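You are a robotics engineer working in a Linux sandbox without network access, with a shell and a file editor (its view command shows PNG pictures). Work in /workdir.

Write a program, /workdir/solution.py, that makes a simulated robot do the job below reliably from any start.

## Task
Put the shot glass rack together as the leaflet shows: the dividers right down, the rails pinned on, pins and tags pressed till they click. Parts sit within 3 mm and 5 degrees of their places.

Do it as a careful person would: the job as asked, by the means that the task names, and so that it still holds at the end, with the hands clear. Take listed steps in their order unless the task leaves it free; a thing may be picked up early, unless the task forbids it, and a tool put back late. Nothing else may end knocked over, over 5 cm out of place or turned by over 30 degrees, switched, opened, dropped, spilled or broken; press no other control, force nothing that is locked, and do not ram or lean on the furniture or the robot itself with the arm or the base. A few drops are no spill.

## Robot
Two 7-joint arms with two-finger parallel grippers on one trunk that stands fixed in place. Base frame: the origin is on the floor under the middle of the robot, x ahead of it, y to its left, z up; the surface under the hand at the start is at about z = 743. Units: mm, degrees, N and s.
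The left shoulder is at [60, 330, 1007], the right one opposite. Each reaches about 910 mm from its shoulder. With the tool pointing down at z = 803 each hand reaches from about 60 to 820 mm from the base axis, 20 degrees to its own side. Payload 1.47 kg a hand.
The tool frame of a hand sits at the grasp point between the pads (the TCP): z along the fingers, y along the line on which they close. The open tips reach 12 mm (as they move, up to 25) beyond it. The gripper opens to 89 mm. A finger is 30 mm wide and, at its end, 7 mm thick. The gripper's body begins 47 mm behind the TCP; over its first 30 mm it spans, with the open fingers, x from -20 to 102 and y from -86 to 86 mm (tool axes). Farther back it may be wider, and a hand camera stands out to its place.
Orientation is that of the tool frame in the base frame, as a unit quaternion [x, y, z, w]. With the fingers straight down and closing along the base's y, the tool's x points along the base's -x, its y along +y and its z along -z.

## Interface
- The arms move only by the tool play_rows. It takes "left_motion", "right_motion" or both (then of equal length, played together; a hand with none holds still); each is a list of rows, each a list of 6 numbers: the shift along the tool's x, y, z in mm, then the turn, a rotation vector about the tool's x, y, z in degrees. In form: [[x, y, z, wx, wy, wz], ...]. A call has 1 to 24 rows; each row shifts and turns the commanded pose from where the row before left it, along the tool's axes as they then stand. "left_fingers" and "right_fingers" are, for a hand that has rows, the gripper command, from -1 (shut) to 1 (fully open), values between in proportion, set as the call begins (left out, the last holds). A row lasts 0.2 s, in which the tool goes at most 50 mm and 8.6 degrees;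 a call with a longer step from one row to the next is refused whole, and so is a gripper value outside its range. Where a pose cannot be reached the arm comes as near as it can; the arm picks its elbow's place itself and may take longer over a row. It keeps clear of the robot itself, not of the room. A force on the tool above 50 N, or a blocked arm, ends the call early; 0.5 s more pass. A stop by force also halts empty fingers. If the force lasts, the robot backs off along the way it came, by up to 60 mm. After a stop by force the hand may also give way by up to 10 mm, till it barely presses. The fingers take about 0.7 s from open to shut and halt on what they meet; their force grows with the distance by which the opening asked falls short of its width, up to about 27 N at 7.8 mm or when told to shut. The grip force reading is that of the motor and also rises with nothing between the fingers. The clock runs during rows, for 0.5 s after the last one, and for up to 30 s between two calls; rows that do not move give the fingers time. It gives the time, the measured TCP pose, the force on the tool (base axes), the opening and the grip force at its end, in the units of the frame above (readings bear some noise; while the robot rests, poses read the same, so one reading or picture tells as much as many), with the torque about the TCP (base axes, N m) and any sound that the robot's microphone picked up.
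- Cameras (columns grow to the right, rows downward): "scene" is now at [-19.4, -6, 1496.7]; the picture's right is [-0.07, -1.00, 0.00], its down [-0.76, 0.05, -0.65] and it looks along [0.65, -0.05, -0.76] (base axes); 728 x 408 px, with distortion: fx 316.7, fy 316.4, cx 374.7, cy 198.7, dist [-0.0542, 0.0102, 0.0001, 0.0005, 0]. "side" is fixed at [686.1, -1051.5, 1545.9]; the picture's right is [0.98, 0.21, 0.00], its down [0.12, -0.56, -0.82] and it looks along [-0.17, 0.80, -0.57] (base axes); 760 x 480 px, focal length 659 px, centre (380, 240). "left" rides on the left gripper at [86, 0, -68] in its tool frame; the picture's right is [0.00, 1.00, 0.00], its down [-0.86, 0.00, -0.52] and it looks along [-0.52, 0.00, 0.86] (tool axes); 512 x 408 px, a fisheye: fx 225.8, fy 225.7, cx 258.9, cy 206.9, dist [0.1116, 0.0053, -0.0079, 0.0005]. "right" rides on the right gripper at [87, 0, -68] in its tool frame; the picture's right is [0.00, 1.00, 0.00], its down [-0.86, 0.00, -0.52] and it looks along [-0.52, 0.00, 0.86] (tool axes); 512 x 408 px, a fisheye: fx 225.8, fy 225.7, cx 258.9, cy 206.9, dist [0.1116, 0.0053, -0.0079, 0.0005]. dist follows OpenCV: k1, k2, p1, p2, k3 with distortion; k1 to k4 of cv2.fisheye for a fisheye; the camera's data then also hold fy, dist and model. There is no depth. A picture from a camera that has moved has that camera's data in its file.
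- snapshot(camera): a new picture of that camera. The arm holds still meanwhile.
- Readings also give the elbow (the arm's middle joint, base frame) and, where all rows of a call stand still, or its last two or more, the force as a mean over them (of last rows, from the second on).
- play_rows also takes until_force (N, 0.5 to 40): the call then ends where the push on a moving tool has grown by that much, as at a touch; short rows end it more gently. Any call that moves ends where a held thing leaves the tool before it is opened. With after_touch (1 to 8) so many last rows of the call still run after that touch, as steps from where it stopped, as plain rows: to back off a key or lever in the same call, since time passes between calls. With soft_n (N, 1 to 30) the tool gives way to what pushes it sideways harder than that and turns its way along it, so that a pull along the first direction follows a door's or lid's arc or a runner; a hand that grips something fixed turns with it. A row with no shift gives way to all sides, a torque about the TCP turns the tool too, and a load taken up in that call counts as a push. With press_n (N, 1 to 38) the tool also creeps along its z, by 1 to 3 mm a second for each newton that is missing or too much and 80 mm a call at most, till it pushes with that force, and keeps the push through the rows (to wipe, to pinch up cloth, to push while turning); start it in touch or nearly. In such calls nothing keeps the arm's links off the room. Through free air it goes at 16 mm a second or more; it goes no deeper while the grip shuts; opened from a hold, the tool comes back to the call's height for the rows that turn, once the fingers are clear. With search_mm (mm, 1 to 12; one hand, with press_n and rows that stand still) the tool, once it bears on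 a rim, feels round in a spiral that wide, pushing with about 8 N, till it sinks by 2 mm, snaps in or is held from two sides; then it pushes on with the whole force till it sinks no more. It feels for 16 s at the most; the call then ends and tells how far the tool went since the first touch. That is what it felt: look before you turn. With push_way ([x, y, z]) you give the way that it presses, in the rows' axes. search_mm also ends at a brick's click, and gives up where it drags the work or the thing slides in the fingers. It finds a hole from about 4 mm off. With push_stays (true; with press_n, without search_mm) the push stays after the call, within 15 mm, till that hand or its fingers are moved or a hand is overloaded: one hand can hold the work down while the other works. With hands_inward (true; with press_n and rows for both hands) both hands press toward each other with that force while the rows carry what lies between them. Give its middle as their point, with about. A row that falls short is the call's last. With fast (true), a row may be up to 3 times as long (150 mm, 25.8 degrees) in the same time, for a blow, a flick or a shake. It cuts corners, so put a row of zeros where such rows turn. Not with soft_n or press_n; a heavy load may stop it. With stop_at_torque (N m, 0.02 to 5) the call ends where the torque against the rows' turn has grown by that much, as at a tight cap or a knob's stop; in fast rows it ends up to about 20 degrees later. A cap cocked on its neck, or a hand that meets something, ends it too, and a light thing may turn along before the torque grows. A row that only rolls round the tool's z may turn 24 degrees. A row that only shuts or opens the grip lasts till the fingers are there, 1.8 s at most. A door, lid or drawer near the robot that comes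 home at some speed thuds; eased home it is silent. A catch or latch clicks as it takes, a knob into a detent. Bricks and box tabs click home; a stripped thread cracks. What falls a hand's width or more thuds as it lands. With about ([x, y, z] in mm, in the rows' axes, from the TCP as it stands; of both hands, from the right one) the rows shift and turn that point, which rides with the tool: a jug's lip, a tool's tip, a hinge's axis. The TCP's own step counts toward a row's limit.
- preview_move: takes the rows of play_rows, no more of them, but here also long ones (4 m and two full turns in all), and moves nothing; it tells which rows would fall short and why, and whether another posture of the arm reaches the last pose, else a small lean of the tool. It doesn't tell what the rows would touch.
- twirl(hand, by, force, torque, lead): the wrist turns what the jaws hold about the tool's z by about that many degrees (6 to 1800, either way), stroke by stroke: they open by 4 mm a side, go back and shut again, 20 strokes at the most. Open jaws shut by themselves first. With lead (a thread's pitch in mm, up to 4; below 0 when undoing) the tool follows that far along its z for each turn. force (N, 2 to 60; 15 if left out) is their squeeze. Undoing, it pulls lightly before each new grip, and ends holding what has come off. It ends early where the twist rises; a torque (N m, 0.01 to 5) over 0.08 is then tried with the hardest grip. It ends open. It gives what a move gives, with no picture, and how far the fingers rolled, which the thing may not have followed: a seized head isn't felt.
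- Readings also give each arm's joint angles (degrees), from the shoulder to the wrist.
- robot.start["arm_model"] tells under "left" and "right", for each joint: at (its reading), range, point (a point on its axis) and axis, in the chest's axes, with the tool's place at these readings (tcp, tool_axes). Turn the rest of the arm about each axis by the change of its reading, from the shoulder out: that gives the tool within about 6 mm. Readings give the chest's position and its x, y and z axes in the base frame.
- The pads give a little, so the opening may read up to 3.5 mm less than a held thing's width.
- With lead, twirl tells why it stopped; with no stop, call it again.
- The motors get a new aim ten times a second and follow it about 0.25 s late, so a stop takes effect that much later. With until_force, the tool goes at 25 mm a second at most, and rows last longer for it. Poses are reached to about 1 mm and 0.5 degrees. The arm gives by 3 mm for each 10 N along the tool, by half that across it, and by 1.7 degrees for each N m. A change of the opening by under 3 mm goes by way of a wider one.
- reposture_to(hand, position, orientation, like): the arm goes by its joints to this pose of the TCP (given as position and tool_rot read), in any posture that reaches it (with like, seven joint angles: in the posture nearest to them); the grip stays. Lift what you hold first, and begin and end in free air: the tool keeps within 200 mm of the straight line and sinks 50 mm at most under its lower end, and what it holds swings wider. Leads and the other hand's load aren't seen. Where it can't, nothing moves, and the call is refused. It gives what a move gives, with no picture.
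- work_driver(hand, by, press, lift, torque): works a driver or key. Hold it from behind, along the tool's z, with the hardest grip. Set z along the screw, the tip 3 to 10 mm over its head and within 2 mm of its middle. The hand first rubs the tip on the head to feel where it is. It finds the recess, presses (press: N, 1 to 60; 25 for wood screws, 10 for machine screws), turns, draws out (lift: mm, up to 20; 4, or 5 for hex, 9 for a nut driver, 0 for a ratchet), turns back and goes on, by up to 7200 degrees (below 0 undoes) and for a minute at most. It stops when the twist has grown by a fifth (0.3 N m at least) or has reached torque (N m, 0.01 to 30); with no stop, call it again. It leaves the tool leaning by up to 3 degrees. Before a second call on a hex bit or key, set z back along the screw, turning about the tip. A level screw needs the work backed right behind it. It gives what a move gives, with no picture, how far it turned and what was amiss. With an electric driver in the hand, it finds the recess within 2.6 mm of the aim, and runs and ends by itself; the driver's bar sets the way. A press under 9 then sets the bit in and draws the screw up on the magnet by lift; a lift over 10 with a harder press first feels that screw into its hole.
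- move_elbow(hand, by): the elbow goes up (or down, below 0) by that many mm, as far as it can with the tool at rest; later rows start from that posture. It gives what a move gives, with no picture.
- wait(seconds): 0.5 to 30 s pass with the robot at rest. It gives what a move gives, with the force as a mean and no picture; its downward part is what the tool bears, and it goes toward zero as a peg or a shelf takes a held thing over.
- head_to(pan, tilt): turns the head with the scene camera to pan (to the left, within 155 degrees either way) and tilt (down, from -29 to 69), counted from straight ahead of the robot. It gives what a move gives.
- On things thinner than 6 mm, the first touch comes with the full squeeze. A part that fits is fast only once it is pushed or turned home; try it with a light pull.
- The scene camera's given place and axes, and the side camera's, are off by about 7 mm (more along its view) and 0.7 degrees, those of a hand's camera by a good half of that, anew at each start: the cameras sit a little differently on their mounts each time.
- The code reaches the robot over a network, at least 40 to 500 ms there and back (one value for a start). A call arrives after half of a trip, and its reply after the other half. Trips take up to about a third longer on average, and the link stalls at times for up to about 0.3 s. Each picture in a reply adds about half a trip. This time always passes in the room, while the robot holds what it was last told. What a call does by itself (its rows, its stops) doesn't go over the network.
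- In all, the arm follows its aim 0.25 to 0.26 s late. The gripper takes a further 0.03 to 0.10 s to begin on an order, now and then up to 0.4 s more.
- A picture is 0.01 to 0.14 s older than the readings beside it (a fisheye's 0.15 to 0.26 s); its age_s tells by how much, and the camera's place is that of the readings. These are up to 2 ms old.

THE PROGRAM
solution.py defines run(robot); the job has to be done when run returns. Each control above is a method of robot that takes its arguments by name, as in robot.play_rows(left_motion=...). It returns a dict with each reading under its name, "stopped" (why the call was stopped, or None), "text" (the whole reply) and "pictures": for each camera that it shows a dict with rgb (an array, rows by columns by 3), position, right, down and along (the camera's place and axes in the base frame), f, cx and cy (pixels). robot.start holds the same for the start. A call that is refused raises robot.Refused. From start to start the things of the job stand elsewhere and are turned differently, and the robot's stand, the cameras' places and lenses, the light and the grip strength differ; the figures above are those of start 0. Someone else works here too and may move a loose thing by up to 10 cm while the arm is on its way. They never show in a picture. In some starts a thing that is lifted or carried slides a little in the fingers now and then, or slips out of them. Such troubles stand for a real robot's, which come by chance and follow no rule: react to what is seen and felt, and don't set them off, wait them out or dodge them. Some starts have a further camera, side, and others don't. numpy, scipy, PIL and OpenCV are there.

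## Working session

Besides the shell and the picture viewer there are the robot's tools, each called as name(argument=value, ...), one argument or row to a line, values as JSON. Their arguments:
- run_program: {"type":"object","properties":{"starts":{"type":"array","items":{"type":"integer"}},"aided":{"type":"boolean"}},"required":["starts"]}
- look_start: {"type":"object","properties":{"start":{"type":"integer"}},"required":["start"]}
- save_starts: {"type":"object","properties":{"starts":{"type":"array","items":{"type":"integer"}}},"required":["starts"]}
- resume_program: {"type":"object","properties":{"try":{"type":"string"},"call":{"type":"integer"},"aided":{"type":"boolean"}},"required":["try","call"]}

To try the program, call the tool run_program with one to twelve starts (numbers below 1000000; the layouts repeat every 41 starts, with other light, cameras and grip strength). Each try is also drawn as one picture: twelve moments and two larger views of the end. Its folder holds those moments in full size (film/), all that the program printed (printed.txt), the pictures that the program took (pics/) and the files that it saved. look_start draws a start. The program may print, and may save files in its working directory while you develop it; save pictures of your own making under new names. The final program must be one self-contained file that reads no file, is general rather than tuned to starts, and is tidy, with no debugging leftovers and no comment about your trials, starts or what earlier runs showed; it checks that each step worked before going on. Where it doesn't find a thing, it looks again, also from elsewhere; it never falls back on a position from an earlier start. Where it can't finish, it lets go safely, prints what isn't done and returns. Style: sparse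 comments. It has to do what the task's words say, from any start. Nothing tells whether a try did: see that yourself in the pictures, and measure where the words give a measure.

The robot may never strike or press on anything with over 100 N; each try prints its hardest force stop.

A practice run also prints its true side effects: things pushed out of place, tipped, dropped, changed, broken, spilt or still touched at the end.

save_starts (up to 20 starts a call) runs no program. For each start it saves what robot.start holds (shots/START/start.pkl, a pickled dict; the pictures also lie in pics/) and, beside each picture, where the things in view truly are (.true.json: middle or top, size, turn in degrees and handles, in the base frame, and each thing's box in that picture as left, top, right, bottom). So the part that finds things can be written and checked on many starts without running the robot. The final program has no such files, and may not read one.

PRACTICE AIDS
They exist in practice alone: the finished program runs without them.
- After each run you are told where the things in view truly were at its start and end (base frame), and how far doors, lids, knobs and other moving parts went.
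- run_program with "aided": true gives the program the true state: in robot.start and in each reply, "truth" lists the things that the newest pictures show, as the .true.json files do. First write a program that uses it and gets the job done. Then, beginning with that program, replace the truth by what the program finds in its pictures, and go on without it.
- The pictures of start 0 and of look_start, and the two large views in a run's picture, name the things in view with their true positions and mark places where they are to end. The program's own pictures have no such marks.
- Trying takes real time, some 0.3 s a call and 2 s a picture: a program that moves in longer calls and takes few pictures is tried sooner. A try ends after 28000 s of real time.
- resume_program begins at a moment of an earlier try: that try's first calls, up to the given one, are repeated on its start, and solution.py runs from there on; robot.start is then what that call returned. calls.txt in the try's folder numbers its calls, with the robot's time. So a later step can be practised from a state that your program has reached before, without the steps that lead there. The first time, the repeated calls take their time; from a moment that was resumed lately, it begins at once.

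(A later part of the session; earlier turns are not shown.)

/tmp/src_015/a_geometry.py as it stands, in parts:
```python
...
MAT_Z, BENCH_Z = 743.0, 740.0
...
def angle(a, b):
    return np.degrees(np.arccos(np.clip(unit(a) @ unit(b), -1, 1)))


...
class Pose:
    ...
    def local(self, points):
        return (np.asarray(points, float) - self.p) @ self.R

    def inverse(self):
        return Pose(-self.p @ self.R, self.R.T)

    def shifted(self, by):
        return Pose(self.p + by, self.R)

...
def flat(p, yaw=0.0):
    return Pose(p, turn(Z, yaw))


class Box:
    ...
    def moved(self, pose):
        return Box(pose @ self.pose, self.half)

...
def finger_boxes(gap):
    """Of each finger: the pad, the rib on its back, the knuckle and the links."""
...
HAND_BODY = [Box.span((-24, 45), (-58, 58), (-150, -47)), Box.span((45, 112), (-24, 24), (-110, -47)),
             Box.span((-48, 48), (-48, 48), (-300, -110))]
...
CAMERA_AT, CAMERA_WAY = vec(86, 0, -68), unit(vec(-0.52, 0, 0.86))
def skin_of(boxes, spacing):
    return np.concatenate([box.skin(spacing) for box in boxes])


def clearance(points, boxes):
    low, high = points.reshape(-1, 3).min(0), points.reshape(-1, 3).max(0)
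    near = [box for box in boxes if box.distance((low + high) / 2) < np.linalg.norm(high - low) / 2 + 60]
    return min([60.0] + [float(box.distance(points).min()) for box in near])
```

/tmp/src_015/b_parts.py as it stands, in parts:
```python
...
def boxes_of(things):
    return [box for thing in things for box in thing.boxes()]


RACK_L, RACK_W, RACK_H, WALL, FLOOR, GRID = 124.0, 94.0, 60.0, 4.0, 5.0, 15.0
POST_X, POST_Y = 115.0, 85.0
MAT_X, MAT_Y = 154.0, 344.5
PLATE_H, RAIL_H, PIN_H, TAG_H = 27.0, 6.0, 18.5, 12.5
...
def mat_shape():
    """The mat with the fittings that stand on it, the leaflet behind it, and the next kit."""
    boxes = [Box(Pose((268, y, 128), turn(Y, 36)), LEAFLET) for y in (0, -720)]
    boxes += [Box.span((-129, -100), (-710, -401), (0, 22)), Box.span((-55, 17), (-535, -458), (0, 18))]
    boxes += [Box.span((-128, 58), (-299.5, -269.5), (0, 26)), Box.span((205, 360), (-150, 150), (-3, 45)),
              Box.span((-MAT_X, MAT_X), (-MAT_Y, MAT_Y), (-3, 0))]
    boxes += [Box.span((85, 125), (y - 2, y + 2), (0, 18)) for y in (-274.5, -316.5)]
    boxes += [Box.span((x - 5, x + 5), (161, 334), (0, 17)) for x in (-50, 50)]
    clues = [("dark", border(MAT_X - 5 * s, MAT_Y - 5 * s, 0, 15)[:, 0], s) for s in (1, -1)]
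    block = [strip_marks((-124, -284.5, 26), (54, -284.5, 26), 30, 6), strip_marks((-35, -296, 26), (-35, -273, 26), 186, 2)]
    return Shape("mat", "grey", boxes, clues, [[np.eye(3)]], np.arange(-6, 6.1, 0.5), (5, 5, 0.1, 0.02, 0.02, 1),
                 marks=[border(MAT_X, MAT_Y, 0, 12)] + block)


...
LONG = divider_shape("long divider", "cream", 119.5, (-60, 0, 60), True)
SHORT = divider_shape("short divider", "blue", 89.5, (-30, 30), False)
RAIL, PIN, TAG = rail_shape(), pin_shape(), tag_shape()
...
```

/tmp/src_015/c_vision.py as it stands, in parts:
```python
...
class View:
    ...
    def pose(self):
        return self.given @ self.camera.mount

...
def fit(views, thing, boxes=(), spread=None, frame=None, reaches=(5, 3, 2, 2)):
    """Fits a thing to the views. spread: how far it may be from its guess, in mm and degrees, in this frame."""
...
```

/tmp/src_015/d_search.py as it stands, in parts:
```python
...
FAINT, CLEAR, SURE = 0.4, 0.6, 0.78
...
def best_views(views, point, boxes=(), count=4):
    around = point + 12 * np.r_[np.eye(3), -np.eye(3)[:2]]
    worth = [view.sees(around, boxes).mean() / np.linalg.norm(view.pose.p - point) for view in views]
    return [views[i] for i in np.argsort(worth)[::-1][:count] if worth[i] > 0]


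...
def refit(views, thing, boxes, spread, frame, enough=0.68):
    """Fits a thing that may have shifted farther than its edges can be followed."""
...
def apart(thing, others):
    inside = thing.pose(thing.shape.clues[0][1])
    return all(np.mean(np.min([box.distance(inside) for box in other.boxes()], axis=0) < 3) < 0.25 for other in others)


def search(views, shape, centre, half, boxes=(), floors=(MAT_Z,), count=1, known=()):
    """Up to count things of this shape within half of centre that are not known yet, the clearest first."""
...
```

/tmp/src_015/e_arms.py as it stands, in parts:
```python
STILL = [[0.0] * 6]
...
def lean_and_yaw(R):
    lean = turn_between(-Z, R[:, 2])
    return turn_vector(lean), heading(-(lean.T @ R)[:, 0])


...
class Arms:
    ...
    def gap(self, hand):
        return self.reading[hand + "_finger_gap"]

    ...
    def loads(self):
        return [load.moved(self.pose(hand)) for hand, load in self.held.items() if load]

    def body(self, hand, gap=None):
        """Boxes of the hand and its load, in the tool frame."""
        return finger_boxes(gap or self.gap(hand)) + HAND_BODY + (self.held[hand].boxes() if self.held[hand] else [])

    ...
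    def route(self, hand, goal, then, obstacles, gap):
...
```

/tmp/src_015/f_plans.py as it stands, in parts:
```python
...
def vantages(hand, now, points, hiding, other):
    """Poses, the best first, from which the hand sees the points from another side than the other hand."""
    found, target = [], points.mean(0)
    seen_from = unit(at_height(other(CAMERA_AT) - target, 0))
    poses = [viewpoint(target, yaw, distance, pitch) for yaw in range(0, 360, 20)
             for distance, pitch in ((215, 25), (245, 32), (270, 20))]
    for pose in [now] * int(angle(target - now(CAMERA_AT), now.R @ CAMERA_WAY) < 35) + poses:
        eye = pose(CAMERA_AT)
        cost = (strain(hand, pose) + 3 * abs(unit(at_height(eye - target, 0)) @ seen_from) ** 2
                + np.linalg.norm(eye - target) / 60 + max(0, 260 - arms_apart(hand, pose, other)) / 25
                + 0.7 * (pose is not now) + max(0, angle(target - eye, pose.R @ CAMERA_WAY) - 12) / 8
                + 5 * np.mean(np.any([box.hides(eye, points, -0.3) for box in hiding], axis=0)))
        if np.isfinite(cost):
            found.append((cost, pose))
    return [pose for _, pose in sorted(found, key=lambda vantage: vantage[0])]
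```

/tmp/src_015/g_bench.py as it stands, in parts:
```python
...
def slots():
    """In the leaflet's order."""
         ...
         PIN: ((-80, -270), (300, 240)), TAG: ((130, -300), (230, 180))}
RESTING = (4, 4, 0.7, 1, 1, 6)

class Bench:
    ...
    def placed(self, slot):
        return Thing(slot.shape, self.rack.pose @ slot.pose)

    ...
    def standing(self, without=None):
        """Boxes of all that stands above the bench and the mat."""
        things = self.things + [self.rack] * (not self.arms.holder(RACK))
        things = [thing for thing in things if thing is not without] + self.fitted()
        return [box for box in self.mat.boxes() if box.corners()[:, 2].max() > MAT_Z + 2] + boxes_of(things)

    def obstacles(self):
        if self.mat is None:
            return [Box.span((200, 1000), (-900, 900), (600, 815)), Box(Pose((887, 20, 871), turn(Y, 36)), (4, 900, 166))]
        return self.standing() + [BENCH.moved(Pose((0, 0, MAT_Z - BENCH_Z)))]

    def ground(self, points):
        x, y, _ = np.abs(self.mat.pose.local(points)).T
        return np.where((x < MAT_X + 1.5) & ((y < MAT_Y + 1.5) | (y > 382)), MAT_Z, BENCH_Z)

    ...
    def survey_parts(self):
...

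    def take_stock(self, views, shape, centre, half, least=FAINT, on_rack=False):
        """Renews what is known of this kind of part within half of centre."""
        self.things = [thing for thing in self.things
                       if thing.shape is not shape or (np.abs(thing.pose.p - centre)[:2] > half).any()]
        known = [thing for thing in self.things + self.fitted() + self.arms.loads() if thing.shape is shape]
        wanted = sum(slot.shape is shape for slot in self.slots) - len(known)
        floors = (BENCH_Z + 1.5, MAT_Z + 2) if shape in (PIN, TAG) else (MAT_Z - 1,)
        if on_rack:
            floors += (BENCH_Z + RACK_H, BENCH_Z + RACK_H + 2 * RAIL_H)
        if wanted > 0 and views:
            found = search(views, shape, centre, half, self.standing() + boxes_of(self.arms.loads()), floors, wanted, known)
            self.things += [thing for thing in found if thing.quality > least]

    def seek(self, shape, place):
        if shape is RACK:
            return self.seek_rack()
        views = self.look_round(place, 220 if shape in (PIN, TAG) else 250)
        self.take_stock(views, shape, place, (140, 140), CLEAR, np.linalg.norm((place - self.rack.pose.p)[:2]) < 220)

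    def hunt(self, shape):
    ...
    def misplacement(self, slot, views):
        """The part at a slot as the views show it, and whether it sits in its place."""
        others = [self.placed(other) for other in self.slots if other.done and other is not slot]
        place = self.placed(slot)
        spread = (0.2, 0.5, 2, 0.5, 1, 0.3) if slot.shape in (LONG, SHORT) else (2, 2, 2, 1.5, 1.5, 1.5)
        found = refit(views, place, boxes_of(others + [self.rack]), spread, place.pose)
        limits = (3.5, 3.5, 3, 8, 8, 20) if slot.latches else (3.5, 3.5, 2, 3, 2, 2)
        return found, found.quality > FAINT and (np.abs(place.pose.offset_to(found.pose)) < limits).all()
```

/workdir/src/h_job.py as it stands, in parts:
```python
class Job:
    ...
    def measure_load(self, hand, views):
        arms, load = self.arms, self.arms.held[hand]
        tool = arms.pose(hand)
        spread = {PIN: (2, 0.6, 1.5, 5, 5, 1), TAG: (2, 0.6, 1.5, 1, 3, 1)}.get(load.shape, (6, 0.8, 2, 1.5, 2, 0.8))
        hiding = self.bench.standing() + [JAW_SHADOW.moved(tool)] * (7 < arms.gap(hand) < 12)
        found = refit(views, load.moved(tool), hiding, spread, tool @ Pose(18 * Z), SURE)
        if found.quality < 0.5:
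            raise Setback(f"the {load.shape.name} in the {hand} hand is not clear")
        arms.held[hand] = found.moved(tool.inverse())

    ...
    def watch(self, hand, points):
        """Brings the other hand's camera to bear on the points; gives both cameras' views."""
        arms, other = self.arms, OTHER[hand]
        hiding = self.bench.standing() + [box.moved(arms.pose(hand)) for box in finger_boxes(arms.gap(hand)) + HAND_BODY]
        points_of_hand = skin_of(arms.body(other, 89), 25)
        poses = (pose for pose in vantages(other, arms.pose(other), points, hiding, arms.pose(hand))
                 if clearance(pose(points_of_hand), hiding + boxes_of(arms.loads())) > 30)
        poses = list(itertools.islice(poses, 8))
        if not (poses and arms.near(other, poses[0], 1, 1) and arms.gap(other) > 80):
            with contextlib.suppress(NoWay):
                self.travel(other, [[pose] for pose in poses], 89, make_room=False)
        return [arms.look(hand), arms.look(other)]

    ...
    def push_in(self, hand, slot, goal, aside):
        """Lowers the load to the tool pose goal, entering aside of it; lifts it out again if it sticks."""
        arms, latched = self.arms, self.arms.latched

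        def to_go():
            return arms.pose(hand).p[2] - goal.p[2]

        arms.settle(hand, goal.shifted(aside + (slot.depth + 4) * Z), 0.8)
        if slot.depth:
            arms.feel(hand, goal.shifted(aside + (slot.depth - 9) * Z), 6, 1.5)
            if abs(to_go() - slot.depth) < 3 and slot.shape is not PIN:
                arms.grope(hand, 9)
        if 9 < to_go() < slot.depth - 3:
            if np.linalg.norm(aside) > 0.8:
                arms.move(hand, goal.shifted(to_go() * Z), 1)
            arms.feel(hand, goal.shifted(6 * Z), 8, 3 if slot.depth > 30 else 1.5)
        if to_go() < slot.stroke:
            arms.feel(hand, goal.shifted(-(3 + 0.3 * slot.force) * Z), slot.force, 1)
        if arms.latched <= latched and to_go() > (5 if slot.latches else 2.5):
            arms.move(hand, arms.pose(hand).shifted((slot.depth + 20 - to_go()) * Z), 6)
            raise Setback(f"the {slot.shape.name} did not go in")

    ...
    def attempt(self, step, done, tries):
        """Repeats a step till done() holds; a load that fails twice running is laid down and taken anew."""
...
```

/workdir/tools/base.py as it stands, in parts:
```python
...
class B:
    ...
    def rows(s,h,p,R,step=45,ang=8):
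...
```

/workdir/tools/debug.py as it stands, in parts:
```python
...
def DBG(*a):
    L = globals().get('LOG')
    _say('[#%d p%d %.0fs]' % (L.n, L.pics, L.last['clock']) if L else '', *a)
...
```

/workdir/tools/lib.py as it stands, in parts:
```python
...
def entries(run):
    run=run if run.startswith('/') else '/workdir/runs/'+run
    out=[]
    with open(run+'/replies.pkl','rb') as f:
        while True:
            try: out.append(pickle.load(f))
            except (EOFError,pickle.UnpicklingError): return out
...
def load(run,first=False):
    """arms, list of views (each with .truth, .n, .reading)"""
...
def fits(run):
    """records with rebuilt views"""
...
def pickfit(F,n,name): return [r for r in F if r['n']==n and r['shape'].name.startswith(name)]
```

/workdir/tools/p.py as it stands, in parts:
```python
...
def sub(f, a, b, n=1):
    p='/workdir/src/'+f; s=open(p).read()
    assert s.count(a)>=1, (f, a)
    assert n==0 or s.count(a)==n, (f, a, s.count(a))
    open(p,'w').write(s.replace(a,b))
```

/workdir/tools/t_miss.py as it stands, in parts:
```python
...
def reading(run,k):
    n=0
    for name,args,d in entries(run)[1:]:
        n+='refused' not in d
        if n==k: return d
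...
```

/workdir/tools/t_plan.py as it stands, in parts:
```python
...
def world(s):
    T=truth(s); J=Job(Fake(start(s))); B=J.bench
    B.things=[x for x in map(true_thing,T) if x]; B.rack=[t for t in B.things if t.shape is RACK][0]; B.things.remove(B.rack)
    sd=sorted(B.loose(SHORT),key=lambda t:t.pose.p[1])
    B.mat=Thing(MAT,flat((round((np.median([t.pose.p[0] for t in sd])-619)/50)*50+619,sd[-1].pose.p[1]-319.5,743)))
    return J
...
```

```bash
cd /workdir && sed -n 1,40p tools/t_plan.py
```

```text
exec(open('/workdir/tools/lib.py').read())
sys.path.insert(0,'/workdir/tools'); from truth import truth,start
def true_thing(t):
    n=t['name']; p=t['centre']
    if n=='shot glass rack': return Thing(RACK,flat((p[0],p[1],p[2]-30),t['yaw']))
    if n=='push pin': return Thing(PIN,Pose(p,turn(Z,t['yaw'])@turn(X,t['tilt'])))
    if n=='rack tag': return Thing(TAG,Pose(p,turn(Z,t['yaw']+90)@turn(X,t['tilt'])))
    sh={'long divider':LONG,'short divider':SHORT,'top rail':RAIL}.get(n)
    if sh: return Thing(sh,Pose(p,turn(Z,t['yaw'])@turn(X,t['tilt'])))
def world(s):
    T=truth(s); J=Job(Fake(start(s))); B=J.bench
    B.things=[x for x in map(true_thing,T) if x]; B.rack=[t for t in B.things if t.shape is RACK][0]; B.things.remove(B.rack)
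    sd=sorted(B.loose(SHORT),key=lambda t:t.pose.p[1])
    B.mat=Thing(MAT,flat((round((np.median([t.pose.p[0] for t in sd])-619)/50)*50+619,sd[-1].pose.p[1]-319.5,743)))
    return J
if __name__=='__main__':
  for s in (range(41) if sys.argv[1]=='all' else map(int,sys.argv[1].split(','))):
    J=world(s); B=J.bench; B.seek=lambda *a:0; out=[]; t0=time.time()
    B.rack.pose=flat((B.mat.pose.p[0]-260,0,740),90)
    for slot in B.slots:
        further=lambda h:J.cost_to_fit(h,slot)
        try:
            h=J.choose(B.loose(slot.shape),HANDS,further)
            if not h: raise Setback('x')
            B.things.remove(h.thing)
            if h.cost>float(sys.argv[2]) or h.use==MOVE: out.append('%s@%d,%d %s %s w%d g%d a%d lean%d c%.1f'%(slot.shape.name[:5],*h.thing.pose.p[:2],h.hand[0],{FIT:'FIT',PASS:'PASS',MOVE:'MOVE'}[h.use],h.width,h.gap,h.aside,angle(h.pose.R[:,2],-Z),h.cost))
        except Setback as e: out.append('FAIL %s %s'%(slot.shape.name,[np.round(t.pose.p) for t in B.loose(slot.shape)]))
        slot.done=True
    print(s,'%.0fs'%(time.time()-t0),' | '.join(out),flush=True)
```

```bash
cd /workdir && cat > /tmp/t5.py <<'E'
import sys; sys.argv=['x','','']
src=open('/workdir/tools/t_plan.py').read().split("if __name__")[0]; exec(src)
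J=world(31); B=J.bench; A=J.arms
F=fits('015_start31'); r=pickfit(F,138,'long')[0]
n=0
for name,args,d in entries('015_start31')[1:]:
    n+='refused' not in d
    if 'left_position' in d and n<=138: A.reading=d
B.rack.pose=flat((360,-1,740),90)
A.held['left']=r['thing'].moved(A.pose('left').inverse())
hand,other='left','right'; slot=B.slots[0]
part=r['thing']; points=np.r_[part.pose(slot.shape.clues[0][1][::5]), B.placed(slot).pose([(0, 0, 30)])]
hiding = B.standing() + [box.moved(A.pose(hand)) for box in finger_boxes(A.gap(hand)) + HAND_BODY]
ph=skin_of(A.body(other, 89), 25)
V=vantages(other,A.pose(other),points,hiding,A.pose(hand))
print(len(V),A.reading['right_joint angles'])
A.reaches=lambda *a:True
for p in V[:16]:
    print(p.p,round(lean_and_yaw(p.R)[1]),round(angle(p.R[:,2],-Z)),round(clearance(p(ph),hiding+boxes_of(A.loads()))),A.route(other,p,[],B.obstacles(),89) is not None, angle(points.mean(0)-p(CAMERA_AT),p.R@CAMERA_WAY))
E
python /tmp/t5.py
```

```text
51 [-0.5, -23.9, -14.2, 137.2, -6.2, 66.1, -120.8]
[286.4 -38.  922.4] 20 32 31 False 8.118485072810195e-05
[279.8  -0.5 922.4] 0 32 35 False 8.11983175691547e-05
[334.6 -95.4 922.4] 60 32 -4 False 8.11983175691547e-05
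[444.3 -95.4 922.4] 120 32 -4 False 8.11983175691547e-05
[473.4 -71.  922.4] 140 32 15 True 8.119382887031664e-05
[ 370.4 -108.5  922.4] 80 32 0 False 8.118933992331276e-05
[305.5 -71.  922.4] 40 32 16 True 8.119382887031664e-05
[ 408.5 -108.5  922.4] 100 32 0 False 8.11983175691547e-05
[289.6 -36.8 958.7] 20 20 27 False 8.118485072810195e-05
[492.5 -38.  922.4] 160 32 30 True 8.118485072810195e-05
[321.9 -25.1 918.3] 20 25 5 False 8.121626988367192e-05
[283.2  -0.5 958.7] 0 20 31 False 8.118036128464298e-05
[317.5  -0.5 918.3] 0 25 4 False 8.121626988367192e-05
[444.5 -46.7 918.3] 140 25 -15 False 8.121626988367192e-05
[457.  -25.1 918.3] 160 25 3 False 8.122075734229808e-05
[425.4 -62.8 918.3] 120 25 -23 False 8.122075734229808e-05
```

```bash
cd /workdir && cat > /tmp/e.py <<'E'
exec(open('/workdir/tools/p.py').read())
sub('f_plans.py','((215, 25), (245, 32), (270, 20))]','((215, 25), (245, 32), (270, 20), (305, 32))]')
sub('h_job.py','poses = list(itertools.islice(poses, 8))','poses = list(itertools.islice(poses, 14))')
sub('g_bench.py','''        x, y, _ = np.abs(self.mat.pose.local(points)).T
        return np.where((x < MAT_X + 1.5) & ((y < MAT_Y + 1.5) | (y > 382)), MAT_Z, BENCH_Z)''','''        x, y, _ = self.mat.pose.local(points).T
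        return np.where((np.abs(x) < MAT_X + 1.5) & ((np.abs(y) < MAT_Y + 1.5) | (y < -382)), MAT_Z, BENCH_Z)''')
sub('h_job.py','''        found = refit(views, load.moved(tool), hiding, spread, tool @ Pose(18 * Z), SURE)
''','''        slid = [tool.shifted(by * (tool @ load.pose).R[:, 0]) for by in (0, -8, 8)[:1 if load.shape in (PIN, TAG) else 3]]
        start = max(slid, key=lambda pose: fit(views, load.moved(pose), hiding, spread).quality - 0.02 * (pose is not slid[0]))
        found = refit(views, load.moved(start), hiding, spread, start @ Pose(18 * Z), SURE)
''')
sub('h_job.py','''        if arms.latched <= latched and to_go() > (5 if slot.latches else 2.5):''','''        # A part that has begun to latch would lift the rack; it is left in and pressed home.
        if arms.latched <= latched and to_go() > (slot.stroke - 1 if slot.latches else 3.5):''')
sub('g_bench.py','''    def take_stock(self, views, shape, centre, half, least=FAINT, on_rack=False):
        """Renews what is known of this kind of part within half of centre."""''','''    def take_stock(self, views, shape, centre, half, least=FAINT, ledges=()):
        """Renews what is known of this kind of part within half of centre; it may also lie on ledges of these heights."""''')
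sub('g_bench.py','''        if on_rack:
            floors += (BENCH_Z + RACK_H, BENCH_Z + RACK_H + 2 * RAIL_H)
        if wanted > 0 and views:
            found = search(views, shape, centre, half, self.standing() + boxes_of(self.arms.loads()), floors, wanted, known)
            self.things += [thing for thing in found if thing.quality > least]
''','''        hiding = self.standing() + boxes_of(self.arms.loads())
        for thing in search(views, shape, centre, half, hiding, floors + ledges, wanted, known) if wanted > 0 and views else ():
            if shape not in (PIN, TAG) and 0.2 < thing.quality < CLEAR:
                thing = refit(best_views(views, thing.pose.p, hiding) or views, thing, hiding, ASKEW, thing.pose)
            if thing.quality > least and apart(thing, known):
                self.things.append(thing)
                known.append(thing)
''')
sub('g_bench.py','''        self.take_stock(views, shape, place, (140, 140), CLEAR, np.linalg.norm((place - self.rack.pose.p)[:2]) < 220)
''','''        ledges = (MAT_Z + COMB_H,) * (shape in (LONG, SHORT))
        if np.linalg.norm((place - self.rack.pose.p)[:2]) < 220:
            ledges += (BENCH_Z + RACK_H, BENCH_Z + RACK_H + 2 * RAIL_H)
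        self.take_stock(views, shape, place, (140, 140), CLEAR, ledges)
''')
sub('g_bench.py','RESTING = (4, 4, 0.7, 1, 1, 6)','RESTING, ASKEW = (4, 4, 0.7, 1, 1, 6), (4, 4, 5, 5, 4, 3)')
sub('b_parts.py','MAT_X, MAT_Y = 154.0, 344.5','MAT_X, MAT_Y, COMB_H = 154.0, 344.5, 17.0')
sub('b_parts.py','(161, 334), (0, 17))','(161, 334), (0, COMB_H))')
sub('g_bench.py','(3.5, 3.5, 2, 3, 2, 2)','(3.5, 3.5, 2.5, 3, 2, 2)')
E
python /tmp/e.py; cat > tools/drop.py <<'E'

# ---- drop test: lets parts fall on the way ----
def _drops(kinds, last):
    import random
    old_pick, old_play, old_work = Job.pick, Arms.play, Job.work
    state = dict(count=None, dropped=set(), rng=None)
    def pick(self, hold, sure):
        if state['rng'] is None: state['rng'] = random.Random(int(1000 * self.bench.rack.pose.yaw) + int(self.bench.mat.pose.p[1] * 100))
        k = next(i for i, s in enumerate(self.bench.slots) if not s.done)
        state['count'] = None
        if hold.thing.shape in kinds and k not in state['dropped'] and state['rng'].random() < 0.75:
            state['count'] = state['rng'].choice([2, 4, 5, 7, 9, 11, 13, 15, 17, 19, 21, 23]); state['dropped'].add(k); state['hand'] = hold.hand
        return old_pick(self, hold, sure)
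    def play(self, hand, rows, gap=None, **o):
        if state['count'] is not None and self.held[hand] and not o:
            moving = [i for i, r in enumerate(rows) if np.linalg.norm(r[:3]) > 5]
            if len(moving) > state['count']:
                cut = moving[state['count']] + 1; state['count'] = None
                old_play(self, hand, rows[:cut], gap)
                DBG('DROP', self.held[hand].shape.name, self.pose(hand).p)
                old_play(self, hand, STILL * 4, self.gap(hand) + 8)
                old_play(self, hand, STILL * 6, 0)
                return old_play(self, hand, rows[cut:] + STILL, gap)
            state['count'] -= len(moving)
        return old_play(self, hand, rows, gap, **o)
    def work(self):
        bench = self.bench
        self.attempt(bench.survey_rack, lambda: bench.mat is not None, 4)
        bench.survey_parts()
        self.rack_home = bench.rack.pose
        self.attempt(self.carry_rack, self.rack_is_ready, 9)
        for count in range(1, last + 1):
            self.attempt(self.fill, lambda: all(slot.done for slot in bench.slots[:count]), 12)
    Job.pick, Arms.play, Job.work = pick, play, work
_drops((LONG, SHORT, RAIL), 7)
E
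tools/build.sh tools/drop.py && python -c "import solution"
```

```text
(no output)
```

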